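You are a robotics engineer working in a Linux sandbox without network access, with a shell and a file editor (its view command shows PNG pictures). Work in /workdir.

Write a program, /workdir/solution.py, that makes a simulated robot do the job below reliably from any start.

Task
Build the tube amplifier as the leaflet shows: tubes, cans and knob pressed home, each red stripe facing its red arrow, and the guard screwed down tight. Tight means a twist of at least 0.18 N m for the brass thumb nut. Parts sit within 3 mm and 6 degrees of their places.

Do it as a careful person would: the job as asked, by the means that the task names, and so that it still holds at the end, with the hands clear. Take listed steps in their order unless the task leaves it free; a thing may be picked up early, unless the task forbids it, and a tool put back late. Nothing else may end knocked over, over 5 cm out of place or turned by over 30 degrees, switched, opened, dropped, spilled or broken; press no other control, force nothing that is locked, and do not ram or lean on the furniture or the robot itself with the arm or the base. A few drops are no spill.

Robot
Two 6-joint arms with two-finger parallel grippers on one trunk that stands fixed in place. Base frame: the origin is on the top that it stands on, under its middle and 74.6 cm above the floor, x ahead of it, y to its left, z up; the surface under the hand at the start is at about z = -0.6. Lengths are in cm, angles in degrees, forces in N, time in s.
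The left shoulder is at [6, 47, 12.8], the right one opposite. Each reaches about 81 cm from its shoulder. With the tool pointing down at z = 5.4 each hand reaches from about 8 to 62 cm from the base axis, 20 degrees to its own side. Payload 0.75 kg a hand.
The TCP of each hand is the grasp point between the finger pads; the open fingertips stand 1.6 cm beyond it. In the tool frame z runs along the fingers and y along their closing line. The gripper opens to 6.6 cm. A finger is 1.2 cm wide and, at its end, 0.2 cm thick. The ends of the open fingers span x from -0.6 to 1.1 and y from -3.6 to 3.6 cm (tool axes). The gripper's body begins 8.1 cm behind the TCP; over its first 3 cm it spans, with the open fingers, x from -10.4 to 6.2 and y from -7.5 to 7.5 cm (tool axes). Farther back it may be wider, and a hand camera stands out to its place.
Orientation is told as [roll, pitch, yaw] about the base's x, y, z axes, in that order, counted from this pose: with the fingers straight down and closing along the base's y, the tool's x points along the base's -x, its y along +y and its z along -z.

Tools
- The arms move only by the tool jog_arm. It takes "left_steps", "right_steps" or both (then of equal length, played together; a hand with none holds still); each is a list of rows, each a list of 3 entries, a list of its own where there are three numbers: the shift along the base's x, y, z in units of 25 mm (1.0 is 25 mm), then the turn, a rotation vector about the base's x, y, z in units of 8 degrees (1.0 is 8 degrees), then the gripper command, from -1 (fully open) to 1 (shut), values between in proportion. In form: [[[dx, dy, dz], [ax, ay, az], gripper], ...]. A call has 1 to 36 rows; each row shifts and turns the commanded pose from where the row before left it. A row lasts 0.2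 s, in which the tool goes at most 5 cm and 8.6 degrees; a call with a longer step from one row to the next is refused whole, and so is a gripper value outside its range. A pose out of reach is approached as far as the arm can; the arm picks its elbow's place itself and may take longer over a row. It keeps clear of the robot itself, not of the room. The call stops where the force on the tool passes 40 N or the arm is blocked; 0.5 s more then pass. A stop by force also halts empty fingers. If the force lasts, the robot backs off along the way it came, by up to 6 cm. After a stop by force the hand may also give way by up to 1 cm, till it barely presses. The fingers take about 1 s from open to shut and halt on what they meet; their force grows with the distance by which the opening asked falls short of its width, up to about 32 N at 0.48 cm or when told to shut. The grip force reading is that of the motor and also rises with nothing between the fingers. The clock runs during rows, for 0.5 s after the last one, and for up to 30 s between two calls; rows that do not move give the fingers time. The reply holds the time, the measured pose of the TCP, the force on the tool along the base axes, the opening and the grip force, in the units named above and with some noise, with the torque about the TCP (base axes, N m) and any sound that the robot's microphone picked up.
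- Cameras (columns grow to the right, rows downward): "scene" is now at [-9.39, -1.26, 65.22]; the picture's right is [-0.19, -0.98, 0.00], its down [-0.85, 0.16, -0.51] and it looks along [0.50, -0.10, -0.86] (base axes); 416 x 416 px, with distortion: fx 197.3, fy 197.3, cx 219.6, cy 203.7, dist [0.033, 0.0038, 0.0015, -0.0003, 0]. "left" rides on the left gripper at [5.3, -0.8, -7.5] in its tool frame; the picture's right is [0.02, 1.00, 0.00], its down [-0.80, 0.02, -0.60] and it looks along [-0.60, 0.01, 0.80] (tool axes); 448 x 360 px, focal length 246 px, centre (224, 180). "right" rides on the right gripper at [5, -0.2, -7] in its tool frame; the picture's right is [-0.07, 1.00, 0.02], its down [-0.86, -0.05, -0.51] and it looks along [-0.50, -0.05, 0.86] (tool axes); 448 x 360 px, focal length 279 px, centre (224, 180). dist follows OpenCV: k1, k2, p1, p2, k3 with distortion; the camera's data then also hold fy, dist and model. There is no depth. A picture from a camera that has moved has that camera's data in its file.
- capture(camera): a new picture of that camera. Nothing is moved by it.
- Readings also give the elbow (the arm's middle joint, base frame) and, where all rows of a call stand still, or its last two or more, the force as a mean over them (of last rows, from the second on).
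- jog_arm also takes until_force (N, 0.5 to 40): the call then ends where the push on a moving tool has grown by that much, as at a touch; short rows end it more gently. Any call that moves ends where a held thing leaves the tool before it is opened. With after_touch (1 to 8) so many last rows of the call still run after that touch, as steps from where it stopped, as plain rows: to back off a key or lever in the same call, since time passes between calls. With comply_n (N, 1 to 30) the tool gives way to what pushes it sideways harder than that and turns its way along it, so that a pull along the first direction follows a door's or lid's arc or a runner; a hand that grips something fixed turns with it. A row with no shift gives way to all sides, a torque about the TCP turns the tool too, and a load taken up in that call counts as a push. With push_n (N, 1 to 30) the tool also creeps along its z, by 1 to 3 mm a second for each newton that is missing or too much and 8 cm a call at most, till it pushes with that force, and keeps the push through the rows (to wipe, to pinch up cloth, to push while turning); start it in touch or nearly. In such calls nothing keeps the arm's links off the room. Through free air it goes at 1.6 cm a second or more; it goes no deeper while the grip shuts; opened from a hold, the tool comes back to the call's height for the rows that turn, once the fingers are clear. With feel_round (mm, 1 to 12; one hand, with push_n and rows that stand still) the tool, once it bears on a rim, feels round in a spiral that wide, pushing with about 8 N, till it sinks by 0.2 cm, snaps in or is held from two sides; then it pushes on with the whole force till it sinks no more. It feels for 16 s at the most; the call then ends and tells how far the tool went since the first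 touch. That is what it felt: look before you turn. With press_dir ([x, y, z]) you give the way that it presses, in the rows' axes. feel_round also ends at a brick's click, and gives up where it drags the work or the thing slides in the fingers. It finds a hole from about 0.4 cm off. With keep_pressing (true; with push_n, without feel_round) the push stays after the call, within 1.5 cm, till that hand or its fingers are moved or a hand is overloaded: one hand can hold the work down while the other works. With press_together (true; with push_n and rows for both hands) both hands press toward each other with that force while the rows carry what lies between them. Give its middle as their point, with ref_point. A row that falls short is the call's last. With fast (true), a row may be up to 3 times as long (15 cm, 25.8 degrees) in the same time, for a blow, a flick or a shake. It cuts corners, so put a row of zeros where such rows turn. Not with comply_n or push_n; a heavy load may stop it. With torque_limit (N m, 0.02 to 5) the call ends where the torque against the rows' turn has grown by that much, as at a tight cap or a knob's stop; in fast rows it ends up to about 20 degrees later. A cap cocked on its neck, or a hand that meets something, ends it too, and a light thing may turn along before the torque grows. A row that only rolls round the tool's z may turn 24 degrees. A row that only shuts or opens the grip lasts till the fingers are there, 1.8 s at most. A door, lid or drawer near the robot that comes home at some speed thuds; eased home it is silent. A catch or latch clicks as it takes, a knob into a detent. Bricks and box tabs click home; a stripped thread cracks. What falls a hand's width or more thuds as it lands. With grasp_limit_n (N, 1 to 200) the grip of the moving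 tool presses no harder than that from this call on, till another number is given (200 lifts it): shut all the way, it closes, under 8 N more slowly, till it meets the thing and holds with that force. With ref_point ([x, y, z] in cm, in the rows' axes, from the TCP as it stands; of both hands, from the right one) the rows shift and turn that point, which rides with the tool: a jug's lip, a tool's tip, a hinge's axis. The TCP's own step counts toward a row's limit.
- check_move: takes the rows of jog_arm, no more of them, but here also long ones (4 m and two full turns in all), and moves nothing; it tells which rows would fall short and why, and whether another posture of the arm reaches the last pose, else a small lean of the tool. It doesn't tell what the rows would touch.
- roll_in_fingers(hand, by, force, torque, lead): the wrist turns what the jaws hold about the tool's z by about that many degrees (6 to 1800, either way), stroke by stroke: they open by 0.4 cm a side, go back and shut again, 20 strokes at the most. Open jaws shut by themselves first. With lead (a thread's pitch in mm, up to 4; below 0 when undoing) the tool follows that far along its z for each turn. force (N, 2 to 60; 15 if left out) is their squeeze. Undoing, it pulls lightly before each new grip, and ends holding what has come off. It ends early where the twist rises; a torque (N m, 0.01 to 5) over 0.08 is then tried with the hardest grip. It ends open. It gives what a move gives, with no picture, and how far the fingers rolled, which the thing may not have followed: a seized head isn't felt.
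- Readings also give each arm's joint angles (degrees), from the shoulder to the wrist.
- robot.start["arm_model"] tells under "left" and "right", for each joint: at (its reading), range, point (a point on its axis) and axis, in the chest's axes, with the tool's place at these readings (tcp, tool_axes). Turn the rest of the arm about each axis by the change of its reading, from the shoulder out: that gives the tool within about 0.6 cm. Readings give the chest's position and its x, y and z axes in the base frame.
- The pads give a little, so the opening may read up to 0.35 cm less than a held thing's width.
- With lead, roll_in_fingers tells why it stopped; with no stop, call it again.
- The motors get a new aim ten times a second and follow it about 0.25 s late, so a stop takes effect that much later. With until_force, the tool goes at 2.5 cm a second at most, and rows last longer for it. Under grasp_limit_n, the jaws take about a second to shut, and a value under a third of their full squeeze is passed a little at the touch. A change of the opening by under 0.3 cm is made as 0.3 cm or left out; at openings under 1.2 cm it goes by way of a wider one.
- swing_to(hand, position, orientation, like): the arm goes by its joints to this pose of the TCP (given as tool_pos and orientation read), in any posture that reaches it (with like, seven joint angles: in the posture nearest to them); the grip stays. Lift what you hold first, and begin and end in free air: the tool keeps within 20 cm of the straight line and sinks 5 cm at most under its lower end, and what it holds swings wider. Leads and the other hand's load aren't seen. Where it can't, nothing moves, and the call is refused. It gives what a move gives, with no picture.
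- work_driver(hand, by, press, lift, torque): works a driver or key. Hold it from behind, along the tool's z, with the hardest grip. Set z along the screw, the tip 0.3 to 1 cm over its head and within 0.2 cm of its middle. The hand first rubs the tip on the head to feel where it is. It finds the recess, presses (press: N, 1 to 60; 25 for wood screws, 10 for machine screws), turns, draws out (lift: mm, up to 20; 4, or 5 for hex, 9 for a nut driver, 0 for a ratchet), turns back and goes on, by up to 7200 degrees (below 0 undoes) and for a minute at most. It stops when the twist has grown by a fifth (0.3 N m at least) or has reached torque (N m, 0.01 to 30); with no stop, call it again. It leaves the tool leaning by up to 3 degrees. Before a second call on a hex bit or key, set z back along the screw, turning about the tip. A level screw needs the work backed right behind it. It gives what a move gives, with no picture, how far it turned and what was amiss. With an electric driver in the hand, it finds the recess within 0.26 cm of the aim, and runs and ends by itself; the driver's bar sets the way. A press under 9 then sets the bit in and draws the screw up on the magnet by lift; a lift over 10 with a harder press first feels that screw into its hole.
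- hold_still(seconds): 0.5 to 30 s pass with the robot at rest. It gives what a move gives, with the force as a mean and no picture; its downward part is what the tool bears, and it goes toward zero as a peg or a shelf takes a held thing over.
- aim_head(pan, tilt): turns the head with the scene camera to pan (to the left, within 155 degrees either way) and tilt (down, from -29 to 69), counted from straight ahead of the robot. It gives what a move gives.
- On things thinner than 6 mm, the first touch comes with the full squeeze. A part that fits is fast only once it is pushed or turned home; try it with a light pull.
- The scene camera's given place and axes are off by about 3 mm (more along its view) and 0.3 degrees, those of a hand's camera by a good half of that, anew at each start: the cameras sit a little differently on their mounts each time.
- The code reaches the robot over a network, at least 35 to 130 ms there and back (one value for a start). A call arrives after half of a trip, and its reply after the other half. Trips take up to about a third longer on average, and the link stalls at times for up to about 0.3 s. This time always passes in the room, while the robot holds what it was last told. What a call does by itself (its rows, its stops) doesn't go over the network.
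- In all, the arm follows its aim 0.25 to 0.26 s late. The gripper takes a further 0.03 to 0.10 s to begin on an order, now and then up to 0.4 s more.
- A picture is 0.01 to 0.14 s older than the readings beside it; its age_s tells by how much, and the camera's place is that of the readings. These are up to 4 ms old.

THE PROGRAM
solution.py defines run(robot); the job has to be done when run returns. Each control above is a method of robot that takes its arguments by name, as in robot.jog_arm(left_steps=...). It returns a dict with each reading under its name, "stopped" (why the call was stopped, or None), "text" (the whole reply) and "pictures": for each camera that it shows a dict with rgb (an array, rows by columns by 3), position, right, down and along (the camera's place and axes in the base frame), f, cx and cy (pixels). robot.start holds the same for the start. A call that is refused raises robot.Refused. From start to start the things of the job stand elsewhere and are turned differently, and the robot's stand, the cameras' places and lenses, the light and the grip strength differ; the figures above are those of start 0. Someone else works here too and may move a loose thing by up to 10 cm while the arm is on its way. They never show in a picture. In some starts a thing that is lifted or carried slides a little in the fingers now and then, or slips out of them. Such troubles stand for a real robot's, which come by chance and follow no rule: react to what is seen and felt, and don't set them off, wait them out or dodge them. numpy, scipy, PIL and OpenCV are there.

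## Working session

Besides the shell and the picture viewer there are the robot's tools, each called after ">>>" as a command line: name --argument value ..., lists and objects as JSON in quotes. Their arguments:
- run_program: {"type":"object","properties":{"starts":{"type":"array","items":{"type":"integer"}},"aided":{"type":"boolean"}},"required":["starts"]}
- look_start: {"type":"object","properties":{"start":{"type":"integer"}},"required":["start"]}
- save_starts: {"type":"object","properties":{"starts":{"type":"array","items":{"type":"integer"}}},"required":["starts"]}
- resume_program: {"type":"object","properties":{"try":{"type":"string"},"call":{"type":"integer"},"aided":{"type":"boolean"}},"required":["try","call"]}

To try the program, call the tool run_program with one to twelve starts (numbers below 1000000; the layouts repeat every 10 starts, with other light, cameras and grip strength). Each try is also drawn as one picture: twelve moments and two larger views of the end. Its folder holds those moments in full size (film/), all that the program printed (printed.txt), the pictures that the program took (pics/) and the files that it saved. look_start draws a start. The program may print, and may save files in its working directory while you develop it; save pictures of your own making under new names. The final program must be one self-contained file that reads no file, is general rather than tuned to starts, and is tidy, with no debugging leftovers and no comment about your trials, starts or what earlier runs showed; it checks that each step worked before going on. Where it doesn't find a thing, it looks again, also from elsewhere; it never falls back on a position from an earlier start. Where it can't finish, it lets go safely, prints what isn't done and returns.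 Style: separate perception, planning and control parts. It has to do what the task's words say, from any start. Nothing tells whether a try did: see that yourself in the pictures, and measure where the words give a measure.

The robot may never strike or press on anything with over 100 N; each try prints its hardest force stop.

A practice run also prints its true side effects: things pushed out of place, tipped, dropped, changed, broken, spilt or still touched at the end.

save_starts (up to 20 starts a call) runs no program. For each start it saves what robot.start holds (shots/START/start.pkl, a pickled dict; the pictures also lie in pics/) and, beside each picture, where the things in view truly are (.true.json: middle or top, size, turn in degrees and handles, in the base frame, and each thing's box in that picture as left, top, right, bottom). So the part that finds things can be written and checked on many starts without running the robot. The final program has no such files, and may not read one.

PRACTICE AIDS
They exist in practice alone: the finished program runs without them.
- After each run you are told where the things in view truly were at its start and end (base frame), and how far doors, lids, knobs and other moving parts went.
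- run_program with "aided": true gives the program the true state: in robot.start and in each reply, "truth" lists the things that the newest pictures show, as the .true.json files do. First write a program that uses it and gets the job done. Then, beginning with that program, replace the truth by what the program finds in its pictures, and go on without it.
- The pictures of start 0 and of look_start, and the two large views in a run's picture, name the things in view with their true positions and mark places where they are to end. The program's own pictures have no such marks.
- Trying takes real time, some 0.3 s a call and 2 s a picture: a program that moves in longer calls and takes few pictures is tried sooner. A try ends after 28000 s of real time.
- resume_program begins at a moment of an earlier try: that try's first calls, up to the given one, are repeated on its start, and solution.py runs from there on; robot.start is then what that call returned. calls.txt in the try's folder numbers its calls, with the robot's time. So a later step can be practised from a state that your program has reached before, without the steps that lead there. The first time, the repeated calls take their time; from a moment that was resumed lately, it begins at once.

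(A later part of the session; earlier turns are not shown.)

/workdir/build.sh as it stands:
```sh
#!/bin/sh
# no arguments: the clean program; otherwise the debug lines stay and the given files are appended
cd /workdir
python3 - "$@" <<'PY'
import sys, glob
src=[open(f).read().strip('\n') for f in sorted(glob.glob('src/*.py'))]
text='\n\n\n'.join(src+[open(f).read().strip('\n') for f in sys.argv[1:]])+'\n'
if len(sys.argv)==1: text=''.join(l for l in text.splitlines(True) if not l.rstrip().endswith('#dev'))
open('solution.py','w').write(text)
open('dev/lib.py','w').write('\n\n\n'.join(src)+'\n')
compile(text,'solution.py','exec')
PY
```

View /tmp/m.png

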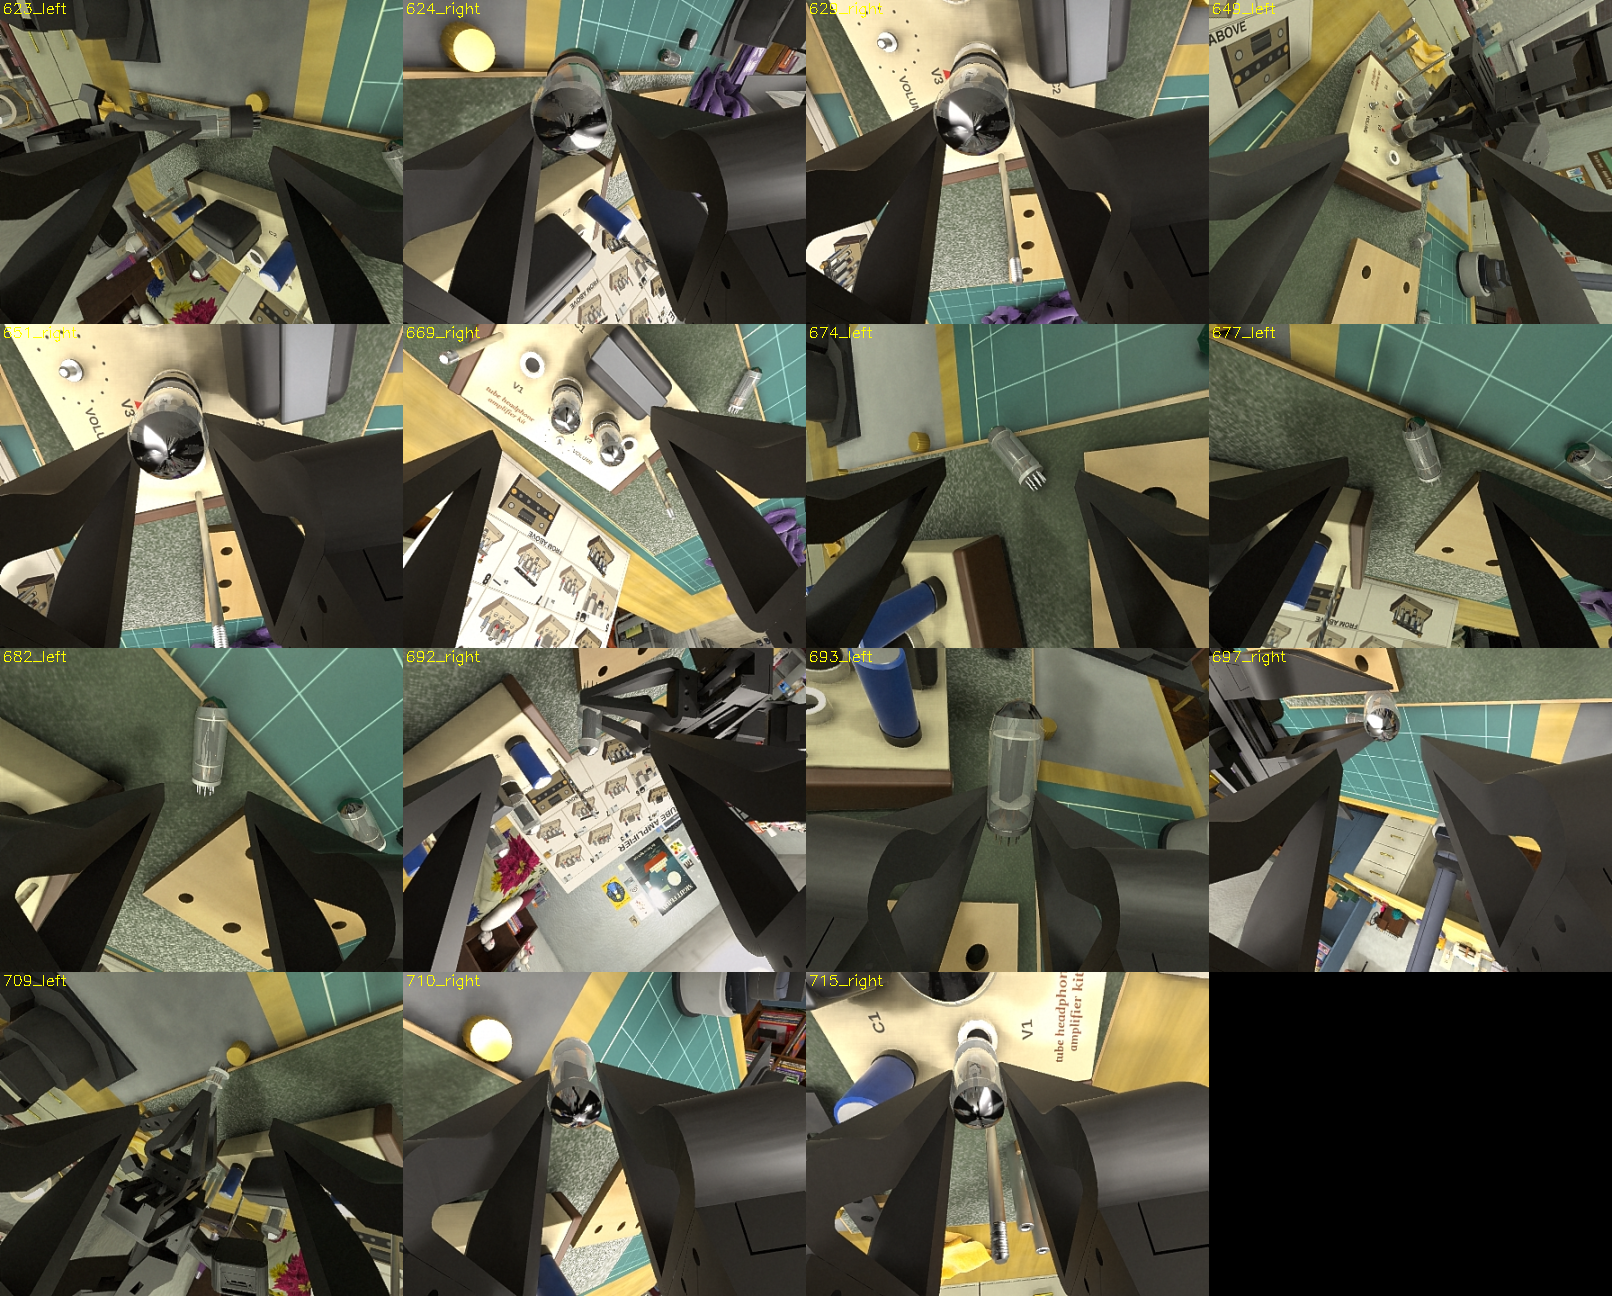

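```bash
cd /workdir && ./build.sh && cmp solution.py dev/solution_037.py && wc -l solution.py src/*.py && cat src/85_fitting.py
```

```text
  3040 solution.py
    23 src/00_head.py
   185 src/10_geometry.py
   140 src/20_shapes.py
    50 src/22_robot.py
   269 src/24_kit.py
    45 src/25_seats.py
   103 src/26_world.py
   178 src/30_vision.py
   334 src/32_finding.py
    74 src/35_calibration.py
    78 src/50_routes.py
   336 src/52_grasps.py
   282 src/60_control.py
    57 src/62_rig.py
   281 src/70_lookout.py
   212 src/80_handling.py
   329 src/85_fitting.py
    85 src/90_assembly.py
  6101 total
# ======================================================================================
# Control: putting parts into their seats and fastening them
# ======================================================================================

class Fitter:
    TOUCH, FEEL, PRESS = 3, 6, 33               # N: a part is let down, felt into its seat, pressed on its top
    PUSH, SLIPPERY_PUSH = 22, 13                # N with a part between the fingers, and with a can

    def __init__(self, handler):
        self.handler = handler
        self.rig, self.lookout, self.planner, self.world = handler.rig, handler.lookout, handler.planner, handler.world
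        self.rolled = []     # keyed parts that were taken out again to have their stripes read anew

    def line_up(self, arm, seat):
        """Brings the held part over its seat; returns its pose in the seat as this hand sees it."""
        for last_try in (False, True):
            goal = self.planner.seating(arm, seat).pose
            self.rig.park(self.rig.other(arm))
            self.rig.reach(arm, shift(z=seat.entry + 1.8) @ goal @ arm.grip)
            view = self.lookout.look(arm)
            drift = self.lookout.drift(view)
            show(view, [arm.load.kind, CHASSIS], [arm.load.pose, self.world.chassis], "hover")  #dev
            if not seat.kind.slender:
                self.lookout.measure_hold(arm, [view])
            if drift is not None:
                return shift_by(origin(drift @ goal - goal) * [1, 1, 0]) @ goal
            if last_try:
                return goal
            self.lookout.check_chassis()

    def feel(self, arm, mouth, hover, depth):
        """Lets the held part down toward a pose and so far beyond. Returns how far below it it gets."""
        part = arm.load
        lead = apply(inverse(arm.grip), self.world.scale * part.kind.leads().mean(0))
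        arm.settle(arm.above(mouth @ arm.grip, hover), lead)
        log("  hover", true_state(arm.robot, part))  #dev
        arm.dip(origin(arm.pose - mouth @ arm.grip)[2] + depth, self.TOUCH if part.kind is PILLAR else self.FEEL)
        return origin(mouth @ arm.grip - arm.pose)[2]

    def find_rim(self, arm, mouth):
        """The held part's pose at the seat's mouth, at the height at which it touches the rim.
        A pillar would only tip over the end of its rod, so it is not tried."""
        tool = mouth @ arm.grip
        if arm.load.kind is PILLAR:
            arm.glide(arm.above(tool, 0.6), speed=0.5, rest=3)
            return mouth
        beside = shift_by(self.planner.roomier_side(arm, tool, 0.6 * unit(tool[:3, 1] * [1, 1, 0])))
        arm.glide(arm.above(beside @ tool, 0.8), speed=0.5, rest=3)
        depth = self.feel(arm, beside @ mouth, 0.8, 0.7)
        return shift(z=-max(depth, -0.7)) @ mouth if depth < 0.55 else mouth

    def enter(self, arm, seat, goal):
        """Feels for the place where the held part goes deeper than the seat's rim; returns the way there
        from where the seat was thought to be. A touch may turn the part between the fingers, a can most of all."""
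        mouth = self.find_rim(arm, shift(z=self.world.scale * seat.entry) @ goal)
        search = HoleSearch()
        log("  rim", rel(arm, goal)[:3], true_state(arm.robot, arm.load))  #dev
        for touches in range(1, 17):
            offset = search.next_offset()
            if arm.snapped:
                return offset
            arm.rise(origin(mouth - arm.load.pose)[2] + 0.55)
            entered = self.feel(arm, offset @ mouth, 0.5, seat.play + 0.2) > max(seat.play - 0.35, seat.play / 2)
            log("  felt", entered, rel(arm, goal)[:3], true_state(arm.robot, arm.load))  #dev
            if seat.kind is PILLAR:
                entered &= self.is_round_rod(arm, goal)
            elif not entered and (seat.kind is CAN or touches % 4 == 0):
                self.foot_offset(arm, goal)
            if entered:
                self.rig.park(self.rig.other(arm))
                return offset
            search.rule_out(origin(arm.load.pose - goal))
        raise Setback(f"the {seat.name} did not go in")

    def is_round_rod(self, arm, goal):
        """Looks how the held pillar has turned between the fingers, and whether its foot is still at the rod."""
        return norm(self.foot_offset(arm, goal)[:2]) < 0.6

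    def foot_offset(self, arm, goal):
        """Measures anew how far the held part's foot is from its place in the seat."""
        arm.relax()
        self.lookout.measure_hold(arm, self.lookout.watch(arm))
        return origin(arm.load.pose - goal)

    def face_arrow(self, arm, seat, goal):
        """Looks whether the stripe of the held part faces the arrow, since it may have rolled between the
        fingers. A small error is turned out; a large one has the stripe read anew, once."""
        part = arm.load
        arm.relax()
        views = self.lookout.measure_hold(arm, self.lookout.watch(arm, [arm.grip[0, :3]]))
        bearing, squareness = stripe_bearing(self.world.scale, part.pose, views, self.world.screens(part))
        error = bearing + heading((inverse(goal) @ part.pose)[:3, 0]) if squareness > 0.45 else 0.0
        self.rig.park(self.rig.other(arm))
        log("  checked", len(views), round(error, 1), round(squareness, 2), true_state(arm.robot, part))  #dev
        if abs(error) > 8 and part not in self.rolled:
            self.rolled.append(part)
            raise Setback(f"the stripe of the {seat.name} does not face its arrow")
        if 2 < abs(error) < 12:
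            foot = shift_by(origin(part.pose))
            arm.glide(foot @ turn("z", -0.7 * error) @ inverse(foot) @ arm.pose, speed=0.5, rest=3)

    def push_in(self, arm, seat, goal):
        """Pushes the held part down. Without a snap it may have slid between the fingers instead, so it is
        looked at before they let go."""
        part = arm.load
        arm.dip(origin(part.pose - goal)[2] + 0.9, self.SLIPPERY_PUSH if part.kind is CAN else self.PUSH, arm.q)
        if not arm.snapped:
            offset = self.foot_offset(arm, goal)
            self.rig.park(self.rig.other(arm))
            amiss = norm(offset[:2]) > 0.55 or offset[2] > seat.entry - 0.08 or angle_between(axis_of(part.pose), Z) > 9
            if amiss and not arm.snapped:
                raise Setback(f"the {seat.name} stands on the rim of its seat")

    def insert(self, arm, seat):
        """Puts the held part into its seat and lets go of it."""
        part, goal = arm.load, self.line_up(arm, seat)
        arm.snapped = False
        try:
            felt = self.enter(arm, seat, goal) @ goal
            if origin(part.pose - goal)[2] > 2:
                arm.glide(shift(z=0.9) @ felt @ arm.grip, speed=0.7, rest=2)
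            if part.kind.keyed and not arm.snapped:
                self.face_arrow(arm, seat, goal)
            if seat.fastening == "press":
                self.push_in(arm, seat, goal)
        except Setback:
            if arm.load:
                arm.glide(shift(z=seat.entry + 1.5 - origin(part.pose - goal)[2]) @ arm.pose, speed=0.7, rest=2)
            raise
        if seat.fastening == "rest":
            arm.dip(origin(part.pose - goal)[2] + 0.5, self.TOUCH)
        elif seat.fastening == "screw":
            goal = shift(z=seat.entry - seat.play - 0.2) @ goal
        log("  pushed", rel(arm, goal)[:3], true_state(arm.robot, part))  #dev
        part.seat, part.snapped, part.pose = seat, False, goal
        arm.load = None
        self.handler.let_go(arm)
        log("  released", true_state(arm.robot, part))  #dev

    def secure(self, part):
        """Makes sure that a part in its seat is home, by the means that the seat calls for."""
        means = {"press": self.press_home, "rest": self.rests_well, "screw": self.screw_down}
        part.home = means[part.seat.fastening](part)
        if not part.home:
            raise Setback(f"the {part.seat.name} is not home")
        part.pose = self.world.seat_pose(part.seat)

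    def rests_well(self, part, height=0.6):
        """Looks whether a part stands upright in its seat, less than this height above its place. Where
        glass does not show against the chassis, what was last felt of it counts."""
        seen = self.lookout.confirm(part)
        if not (seen or part.kind.wires) or not self.world.has_entered(part, part.seat):
            raise Setback(f"the {part.seat.name} is not in its seat", part)
        misfit = self.world.misfit(part, part.seat)
        log("  misfit", np.array(misfit), true_state(self.rig.robot, part))  #dev
        return misfit.above < height and misfit.lean < (8 if part.kind.squat else 4.2)

    def has_snapped(self, part):
        """Whether the part that is being fitted has been heard to snap in by now."""
        for arm in self.rig.arms.values():
            part.snapped, arm.snapped = part.snapped or arm.snapped, False
        return part.snapped

    def press_home(self, part):
        """True once the part has snapped in, or is found to be home after the hardest presses. A can may
        snap in askew, so it is looked at as well."""
        for _ in range(3):
            if self.has_snapped(part) and part.kind is not CAN or self.rests_well(part) and part.snapped:
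                return True
            self.press_top(part)
        return self.rests_well(part, 0.6 if self.has_snapped(part) else 0.25)

    def press_top(self, part):
        """Presses on the middle of a part's top with the fingertips, and brings it upright under the load."""
        _, _, arm, grip, opening = self.planner.pressing(part)
        leaning = shift_by(self.world.scale * part.kind.length * axis_of(part.pose) * [1, 1, 0])
        tool = shift(z=0.4) @ self.world.seat_pose(part.seat) @ grip
        log("  top", arm.hand, desc(grip), origin(leaning))  #dev
        self.rig.park(self.rig.other(arm))
        arm.set_opening(opening)
        self.rig.reach(arm, tool @ shift(z=-2.0))
        tool = self.as_seen(arm, tool)
        arm.glide(arm.above(leaning @ tool, 0.9), speed=0.4, rest=3)
        arm.settle(arm.above(leaning @ tool, 0.9), FINGER[0, 0] * Z, tolerance=0.08)
        arm.dip(2.2, self.PUSH if part.snapped else self.PRESS, arm.posture(tool))
        height = origin(arm.pose - tool)[2] + 0.4
        part.pose = shift(z=height) @ self.world.seat_pose(part.seat)
        arm.back_off()
        log("  height", round(height, 2))  #dev
        if height < -0.6:
            raise Setback(f"the {part.seat.name} was not felt in its seat", part)
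        log("  pressed", true_state(arm.robot, part))  #dev

    def as_seen(self, arm, tool):
        """A tool pose at the chassis, moved to where this hand's camera shows the chassis to be."""
        drift = self.lookout.drift(self.lookout.look(arm))
        return tool if drift is None else shift_by(origin(drift @ tool - tool) * [1, 1, 0]) @ tool

    def screw_down(self, part):
        tight = NutRunner(self.lookout, part, self.planner.turning(part)).screw_down()
        part.pose = self.world.seat_pose(part.seat)
        self.lookout.check_chassis()
        return tight and self.rests_well(part, 0.4)


class NutRunner:
    """Screws down a thumb nut that sits on its rod, with the last joint of one arm."""

    SNUG, TIGHT, AMPLE = 0.15, 0.23, 0.3     # N m
    PITCH, MOST_TURNS = 0.09, 10

    def __init__(self, lookout, nut, turning):
        self.lookout, self.rig, self.nut = lookout, lookout.rig, nut
        _, self.arm, self.way, self.opening = turning
        self.span = abs(self.way[-1, 5] - self.way[0, 5])
        self.home = self.rig.world.seat_pose(nut.seat)
        middle = self.arm.kinematics.tool(self.way[len(self.way) // 2])
        self.tool = middle @ shift(-FINGER_MIDDLE * (1 - self.span / 300))
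        self.aside = 0.0     # how far along their closing line the fingers feel the nut from where it is seen
        log("  screw", self.arm.hand, self.span, round(angle_between(axis_of(self.tool), -Z)), self.way[0].round())  #dev

    def hold(self):
        """The pose of the tool round the nut as it is now seen."""
        self.lookout.follow_nut(self.arm, self.nut)
        tool = shift_by(origin(self.nut.pose - self.home) * [1, 1, 0]) @ self.tool
        return tool @ turn("z", heading((inverse(tool) @ self.arm.pose)[:3, 0])) @ shift(y=self.aside)

    def come_down(self):
        """Brings the open fingers round the nut from above, with the motors' aim known exactly."""
        self.rig.reach(self.arm, self.arm.above(self.tool, 2.8))
        self.arm.anchor()
        self.arm.glide(self.hold(), speed=0.5, rest=3)

    def grip(self, head_start=0.0):
        """Turns the open fingers back, to so many degrees into the stroke, and shuts them on the nut.
        False if they are not well round it."""
        arm = self.arm
        arm.roll(arm.kinematics.side * (self.way[0, 5] - arm.q[5]) + head_start)
        arm.relax()
        hold = self.hold()
        arm.settle(hold, (FINGER[0, 0] - 0.6) * Z, tolerance=0.07)
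        if norm(origin(arm.pose - hold)) > 0.45:
            log("    skipped", origin(arm.pose - hold))  #dev
            return False
        self.state = lambda: origin(arm.pose - hold) @ hold[:3, :3]; self.before = self.state()  #dev
        before = arm.pose
        arm.set_opening(0.0)
        self.aside = np.clip(self.aside + 0.7 * origin(inverse(before) @ arm.pose)[1], -0.35, 0.35)
        self.shut, self.q = self.state(), arm.q  #dev
        if arm.opening < 1.5:
            self.leave()
            raise Setback(f"the fingers did not shut on the {self.nut.seat.name}", self.nut)
        return True

    def release(self):
        log("    turn", round(self.arm.twist(), 2), "aside", round(self.aside, 2), self.before, self.shut, self.state(), (self.arm.q - self.q)[:5].round(1), true_state(self.arm.robot, self.nut))  #dev
        self.arm.relax()
        self.arm.set_opening(self.opening)

    def leave(self):
        self.arm.set_opening(self.opening)
        self.arm.rise(3.0)

    def stroke(self, steps):
        """Turns the held nut in so many steps; False if it resists. Till its thread has caught, it may ride
        up the rod, and is then put back down."""
        arm, level = self.arm, origin(self.arm.pose)[2]
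        for _ in range(steps):
            free = arm.roll(self.span / steps, speed=2.2, torque_limit=self.SNUG)
            if origin(arm.pose)[2] > level + 0.15:
                arm.dip(origin(arm.pose)[2] - level + 0.1, Fitter.TOUCH)
            if not free:
                return False
        return True

    def run_down(self):
        """Turns the nut on, stroke by stroke. True once it begins to resist."""
        for turned in np.arange(0, self.MOST_TURNS * 360, self.span):
            if self.grip():
                free = self.stroke(int(self.span / 30) + 1 if turned < 400 else 1)
                self.release()
                height = origin(self.nut.pose - self.home)[2]
                self.nut.pose = shift(z=-min(height, self.PITCH * self.span / 360)) @ self.nut.pose
                if not free:
                    return True
        return False

    def wring(self):
        """Turns the held nut on in small steps, till the twist is ample or the pads begin to slip.
        Returns the greatest twist that the nut stood."""
        arm, place, turned, twists = self.arm, origin(self.arm.pose), 0.0, [0.0]
        while turned < 30 and twists[-1] < self.AMPLE and norm(origin(arm.pose) - place) < 0.35:
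            step = 0.8 if len(twists) < 3 or twists[-1] > self.TIGHT else 1.5 if twists[-1] > 0.1 else 3.0
            arm.roll(step, speed=0.5)
            turned += step
            twists.append((arm.twist() - arm.torque @ axis_of(arm.pose)) / 2)
            self.pairs = getattr(self, "pairs", [])[:len(twists) - 2] + [f"{100 * arm.twist():.0f}/{-100 * arm.torque @ axis_of(arm.pose):.0f}"]  #dev
            if self.TIGHT < max(twists) > twists[-1] + 0.05:
                break
        log("      tw", *self.pairs)  #dev
        return max(twists)

    def tighten(self):
        """True once the nut has stood a tight twist under two grips; False if it turns freely again.
        After a grip that slipped, the next one takes the nut a little farther round."""
        twists = []
        for _ in range(7):
            if self.grip(7 * np.less(twists, self.TIGHT).sum() % (self.span - 30)):
                twists.append(self.wring())
                self.release()
                if len(twists) > 1 and sorted(twists)[-2] > self.TIGHT:
                    return True
                if max(twists[-2:]) < self.SNUG:
                    break
        return False

    def screw_down(self):
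        """True once the nut is tight."""
        self.rig.park(self.rig.other(self.arm))
        self.arm.set_opening(self.opening)
        for _ in range(4):
            self.come_down()
            resists = self.run_down()
            tight = resists and self.tighten()
            self.leave()
            if tight or not resists:
                log("  screwed", tight, true_state(self.arm.robot, self.nut))  #dev
                return tight
        return False
```

```bash
cd /workdir && cat src/70_lookout.py
```

```text
# ======================================================================================
# Perception in motion: taking the cameras to where they see
# ======================================================================================

class Lookout:
    """Keeps the world up to date."""

    WORK_MIDDLE, WORK_REACH = (33.0, 0.0), (26.0, 68.0)

    def __init__(self, rig):
        self.rig = rig
        self.world = self.calibration = None
        self.outdated = False     # the whole board may have moved since the last survey

    def look(self, arm):
        """A view from a hand. The fingers and the other arm are ruled out in it, except for a finger
        that is behind the part that it holds."""
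        view, other = arm.look(), self.rig.other(arm)
        for hand, side in itertools.product((arm, other), (-1, 1)):
            corners = apply(hand.pose, finger_corners(hand.opening, side))[:16 if hand is arm else None]
            behind = hand is other and hand.load and side * apply(inverse(hand.pose), view.eye)[1] < hand.opening / 2
            if view.local(corners)[:, 2].min() > 0.5 and not behind:
                view.blank(corners, 5)
        view.screens = arm_solids(other.kinematics, other.q)[:3] + [PALM.moved(other.pose)]
        return view

    def look_from(self, arm, *postures):
        """A view from the first of these postures that the arm can get to, in a list that is empty if
        it gets to none."""
        try:
            self.rig.travel(arm, *postures)
        except Setback as setback:
            log("  no vantage", setback)  #dev
            print(f"A view was left out: {setback}")
            return []
        return [self.look(arm)]

    def overview(self, pan=0.0, tilt=56.0):
        self.rig.robot.aim_head(pan=pan, tilt=tilt)
        picture = self.rig.robot.capture(camera="scene")["pictures"]["scene"]
        return View(picture, camera_pose(picture))

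    def find_work(self):
        """Finds the chassis with the head's camera and calibrates both arms on it."""
        rig = self.rig
        rig.unexplored = [box([-100, -150, -10], [150, 150, 13]), box([58, -150, 0], [150, 150, 31])]
        for pan, tilt in ((0, 56), (15, 50), (-15, 62)):
            scene = self.overview(pan, tilt)
            for chassis in rough_poses(scene, CHASSIS, 0.96, [40, 0, 5.5], (20, 45), 10)[:3]:
                board = rough_poses(scene, BOARD, 0.96, origin(chassis) - 5 * Z, (18, 18), 4)[0]
                self.world = rig.world = World(0.96, chassis, board)
                self.calibration = Calibration(rig.arms, self.world)
                if all(self.calibrate(arm) for arm in self.free_arms(origin(chassis))):
                    return
        raise Setback("the chassis was not found")

    def calibrate(self, arm, wanted=6):
        """Looks at the chassis from postures that differ widely. False if it does not show."""
        world = self.world
        self.rig.park(self.rig.other(arm))
        q, _ = self.rig.space(arm).viewpoints(arm.mount, origin(world.chassis) + Z, [22, 29, 36], [5, 25, 40, 52])
        q = q[(np.abs(q[:, 3]) < 85) & (np.abs(q[:, 5]) < 140)]
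        postures = [q[np.argmin(effort(q - np.median(q, 0)))]]
        while len(postures) < wanted + 3:
            postures.append(q[np.argmax(np.min([effort(q - other) for other in postures], 0))])
        gains, tries = [], 0
        while len(gains) < wanted and tries - len(gains) < (4 if gains else 2):
            choice = np.argmin(effort(np.array(postures[:wanted - len(gains) if gains else 1]) - arm.q))
            tries += 1
            for view in self.look_from(arm, postures.pop(choice)):
                fit = find_chassis_near(view, world.scale, world.chassis)
                if fit.support > 0.65 and fit.count > 100:
                    self.calibration.add(arm, arm.motors, view, CHASSIS, fit)
                    self.calibration.solve()
                    gains.append(colour_gains(view, world.scale, fit.pose))
        if gains:
            arm.colour_gains = np.median(gains, 0)
        self.rig.park(arm)
        return len(gains) >= wanted - 1

    def sweep(self, arm, points, needs, rng):
        """Takes pictures till each point has been seen as often as it needs, or no posture helps."""
        space, lens = self.rig.space(arm), self.look(arm)
        own = points[norm(points - arm.kinematics.shoulder) < 62]
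        q = np.concatenate([rng.permutation(space.viewpoints(arm.mount, target * [1, 1, 0] + 3 * Z, [27, 31],
                                                             [rng.uniform(8, 30)])[0])[:40]
                            for target in rng.permutation(own)[:40]])
        cameras = arm.camera(q)
        rays = points - origin(cameras)[:, None]
        worth = (sample(lens.clear, lens.pixels(apply(lens.pose @ inverse(cameras), points)))
                 * np.clip((48 - norm(rays)) / 10, 0, 1) * np.clip(-5 * unit(rays)[..., 2] - 3, 0, 1))
        for solid in self.world.screens()[:2] + STAND:
            worth *= [~solid.hides(points, eye) for eye in origin(cameras)]
        shots = []
        while (gains := np.minimum(worth, needs) @ needs).max() > 18:
            best = np.argmax(gains / (1.0 + effort(q - arm.q)))
            for view in self.look_from(arm, q[best]):
                shots.append((arm, arm.motors, view))
                needs -= np.minimum(worth[best], needs)
            worth[norm(origin(cameras) - origin(cameras[best])) < 8] *= 0.3
        return shots

    def survey(self):
        """Views of the whole work top. They also refine the calibration."""
        world = self.world
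        points = free_spots(world, self.WORK_MIDDLE, self.WORK_REACH, spacing=4.0)
        points = np.concatenate([points + 1.5 * Z, points[::2] + PILLAR.length * Z])
        needs = np.where(world.placed(BOARD.levels(), world.board)[1].distance(points * [1, 1, 0]) < 12, 2.0, 0.7)
        rng = np.random.default_rng(len(self.calibration.sightings))
        shots = []
        for arm in self.rig.arms.values():
            own = (points[:, 1] * arm.kinematics.side < 4)
            shots += self.sweep(arm, points[own], needs[own], rng)
            self.rig.park(arm)
        views = [view for _, _, view in shots]
        screens = world.screens()
        board = fit_level(BOARD, world.scale, world.board, views, screens, BOARD.RACK).pose
        self.calibration.add_place(BOARD, board)
        for arm, motors, view in shots:
            for shape, pose, hiding in ((BOARD, board, screens), (CHASSIS, world.chassis, world.shapes())):
                if len(visible_edges(shape, world.scale, pose, view, hiding).points) > 40:
                    fit = fit_shape(shape, world.scale, pose, [view], [0.5] * 6, (8, 6, 4, 3, 2), hiding)
                    if fit.support > 0.7:
                        self.calibration.add(arm, motors, view, shape, fit)
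        self.calibration.solve()
        for arm, motors, view in shots:
            view.pose = arm.camera(motors + arm.kinematics.offset)
        return views

    def find_parts(self):
        """Surveys the work top anew and finds the parts that are not in their seats."""
        world = self.world
        views = self.survey()
        world.parts = [part for part in world.parts if part.seat]
        wanted = [seat.kind for seat in SEATS if not world.occupant(seat)]
        world.parts += parts_on(world, wanted, views, free_spots(world, self.WORK_MIDDLE, self.WORK_REACH), 12)
        self.rig.unexplored, self.outdated = [], False
        log("cal", *[np.r_[untwist(a.kinematics.foot)[3:5], a.kinematics.offset].round(1) for a in self.rig.arms.values()], np.sqrt((self.calibration.misfit ** 2).mean()).round(2), true_chassis(self.rig.robot))  #dev
        log("found", [(p.kind.name[:3], origin(p.pose).round().astype(int).tolist(), round(float(p.l), 2)) for p in world.parts if not p.seat])  #dev

    def vantage(self, arm, target, merit, distances, slants):
        """A view of the target from the side that has the most merit, in a list that is empty if
        the arm cannot get one."""
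        arm.asked_opening = FULL_OPENING
        q, ways = self.rig.space(arm).viewpoints(arm.mount, target, distances, slants, squint=20)
        costs = (0.25 * effort(q - arm.q) + 0.25 * effort(q - PARKED) + norm(ways) / 14 - merit(unit(ways))
                 + 0.5 * shortfall(arm.kinematics.slack(q), 0, 15))
        return self.look_from(arm, *q[np.argsort(costs)[:60:12]])

    def free_arms(self, target):
        """The arms that hold nothing, the one nearest to the target first."""
        return sorted((arm for arm in self.rig.arms.values() if not arm.load),
                      key=lambda arm: norm(arm.kinematics.shoulder - target))

    def views_round(self, target, count, distances, slants):
        """Views of a place from sides that differ, taken by the nearer arm."""
        arm = self.free_arms(target)[0]
        self.rig.park(self.rig.other(arm))
        views = []

        def novelty(ways):
            return sum(np.minimum(angle_between(ways, view.eye - target), 60) / 25 for view in views)

        for _ in range(count):
            views += self.vantage(arm, target, novelty, distances, slants)
        return views

    def confirm(self, part):
        """Measures a part from close by. False if it is not there."""
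        scale, screens = self.world.scale, self.world.screens(part)
        distances = (24, 30) if part.kind is GUARD else np.array([0, 4, 11]) + max(16, 2.2 * part.kind.length)
        views = self.views_round(landmarks(part.kind, scale, part.pose)[0], 2, distances, (10, 25, 35, 45))
        if not views:
            return False
        sight = recognise(part.kind, scale, part.pose, views, screens, reversal=0.7)
        log("  confirm", round(sight.likeness, 2), origin(sight.pose - part.pose), round(angle_between(axis_of(sight.pose), axis_of(part.pose))))  #dev
        for view in views: show(view, part.kind, sight.pose, "confirm")  #dev
        if sight.likeness < min(part.kind.doubt, 0.2 if part.seat else 1):
            return False
        part.pose, part.oriented = sight.pose, False
        self.read_stripe(part, views)
        return True

    def search_near(self, part):
        """Looks for a part round the place where it was last known to be."""
        world = self.world
        world.parts.remove(part)
        place = landmarks(part.kind, world.scale, part.pose)[0]
        place[2] = world.ground(place) + 2
        views = self.views_round(place, 3, (28, 33), (5, 18, 30))
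        if views:
            world.parts += parts_on(world, [part.kind], views, free_spots(world, place, (14, 14)), 6)
        log("  search", [(round(float(p.l), 2), origin(p.pose).round(1).tolist()) for p in world.loose(part.kind)])  #dev

    def read_stripe(self, part, views):
        """Turns a keyed part's x axis to its stripe, if that shows. Returns how squarely it did."""
        if not part.kind.keyed:
            return 0.0
        bearing, squareness = stripe_bearing(self.world.scale, part.pose, views, self.world.screens(part))
        if squareness > (0.5 if part.oriented and abs(bearing) < 25 else 0.0):
            part.pose, part.oriented = part.pose @ turn("z", bearing), True
        return squareness

    def drift(self, view):
        """The motion that takes the chassis from where it is known to be to where the view shows it;
        None if it is not near there."""
        world = self.world
        fit = fit_shape(CHASSIS, world.scale, world.chassis, [view], [0.2, 0.2, 0.08, 0.15, 0.15, 0.3],
                        (10, 7, 5, 3, 2), world.shapes())
        log("    chassis", untwist(inverse(world.chassis) @ fit.pose), round(fit.support, 2), fit.count, true_chassis(self.rig.robot))  #dev
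        if fit.count < 40:
            return np.eye(4)
        near = fit.support > 0.6 and norm(origin(fit.pose - world.chassis)) < 0.6
        return fit.pose @ inverse(world.chassis) if near else None

    def check_chassis(self):
        """Looks whether the chassis is still in its place, and measures it anew if not."""
        world = self.world
        corners = apply(world.chassis, patch([-10, 10], [-6, 6], 0, ()))
        for view in self.views_round(origin(world.chassis) + Z, 1, (27, 33), (5, 20, 32)):
            drift = self.drift(view)
            if drift is None or norm((apply(drift, corners) - corners)[:, :2]).max() > 0.2:
                self.find_chassis_again()

    def find_chassis_again(self):
        """Measures the place of a chassis that has been moved, with all that sits on it. If it is not
        near its last place, the head's camera looks for it first."""
        world, before = self.world, self.world.chassis
        shape = FittedChassis([part.seat for part in world.parts if part.seat])
        for far in (False, True):
            if far:
                self.rig.park_both()
                world.move_chassis(rough_poses(self.overview(), CHASSIS, world.scale, origin(before), (13, 13), 10)[0])
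            views = self.views_round(origin(world.chassis) + Z, 3, (27, 33), (5, 20, 32))
            fit = views and fit_level(shape, world.scale, world.chassis, views)
            log("  chassis again", fit and (untwist(inverse(before) @ fit.pose), round(fit.support, 2), fit.count), true_chassis(self.rig.robot))  #dev
            if fit and fit.support > 0.45:
                self.calibration.add_place(CHASSIS, fit.pose)
                self.outdated |= norm(origin(fit.pose - before)) > 0.7
                return
        world.move_chassis(before)
        raise Setback("the chassis was not found again")

    def watch(self, arm, sides=(Y, -Y)):
        """Views of what an arm holds, last its own. A slender part is also seen by the other hand from
        one of the tool's sides, unless that shows it end on."""
        if not arm.load.kind.slender:
            return [self.look(arm)]
        middle, axis = landmarks(arm.load.kind, self.world.scale, arm.load.pose)[0], axis_of(arm.load.pose)

        def merit(ways):
            facing = (ways @ arm.pose[:3, :3] @ np.transpose(sides)).max(1)
            return 3 * facing - 1.5 * (ways @ axis) ** 2 - self.world.clutter(middle, ways)

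        views = self.vantage(self.rig.other(arm), middle, merit, (16, 20, 25, 32), (5, 20, 35, 50, 64))
        return [view for view in views if abs(unit(view.eye - middle) @ axis) < 0.8] + [self.look(arm)]

    def measure_hold(self, arm, views):
        """Finds how a part sits between the fingers. Returns the views that showed it, brought into line
        with each other."""
        part = arm.load
        hold = between_pads(part.kind, self.world.scale, part.pose, arm.pose, views, self.world.screens(part))
        telling = {view: sight for view, sight in zip(views, hold.sights) if shows(sight)}
        for view, sight in telling.items():
            view.pose = hold.pose @ inverse(sight.pose) @ view.pose
        pads = arm.pose @ shift(FINGER_MIDDLE, 0, 1.0)  #dev
        log("    hold", views[0].index, untwist(inverse(pads) @ hold.pose @ inverse(part.pose) @ pads), *np.round(between_pads.scores, 2), len(views), "err", true_error(arm, part.pose), true_error(arm, hold.pose))  #dev
        for view in views: show(view, part.kind, hold.pose, "hold")  #dev
        if telling:
            part.pose = hold.pose
            arm.hold(part)
        return list(telling)

    def follow_nut(self, arm, part):
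        """Finds the middle of a nut on its rod, at its known height, from the hand that turns it."""
        view = self.look(arm)
        fit = search_pose(part.kind, self.world.scale, part.pose, [view], [0.2, 0.2, 0.03, 0.5, 0.5, 0.01], np.eye(4))
        log("    nut", origin(fit.pose - part.pose), round(fit.support, 2), fit.count, origin(fit.pose - self.world.seat_pose(part.seat)))  #dev
        show(view, part.kind, fit.pose, "nut")  #dev
        if fit.support > 0.25:
            part.pose = shift_by(origin(fit.pose - part.pose) * [1, 1, 0]) @ part.pose
```

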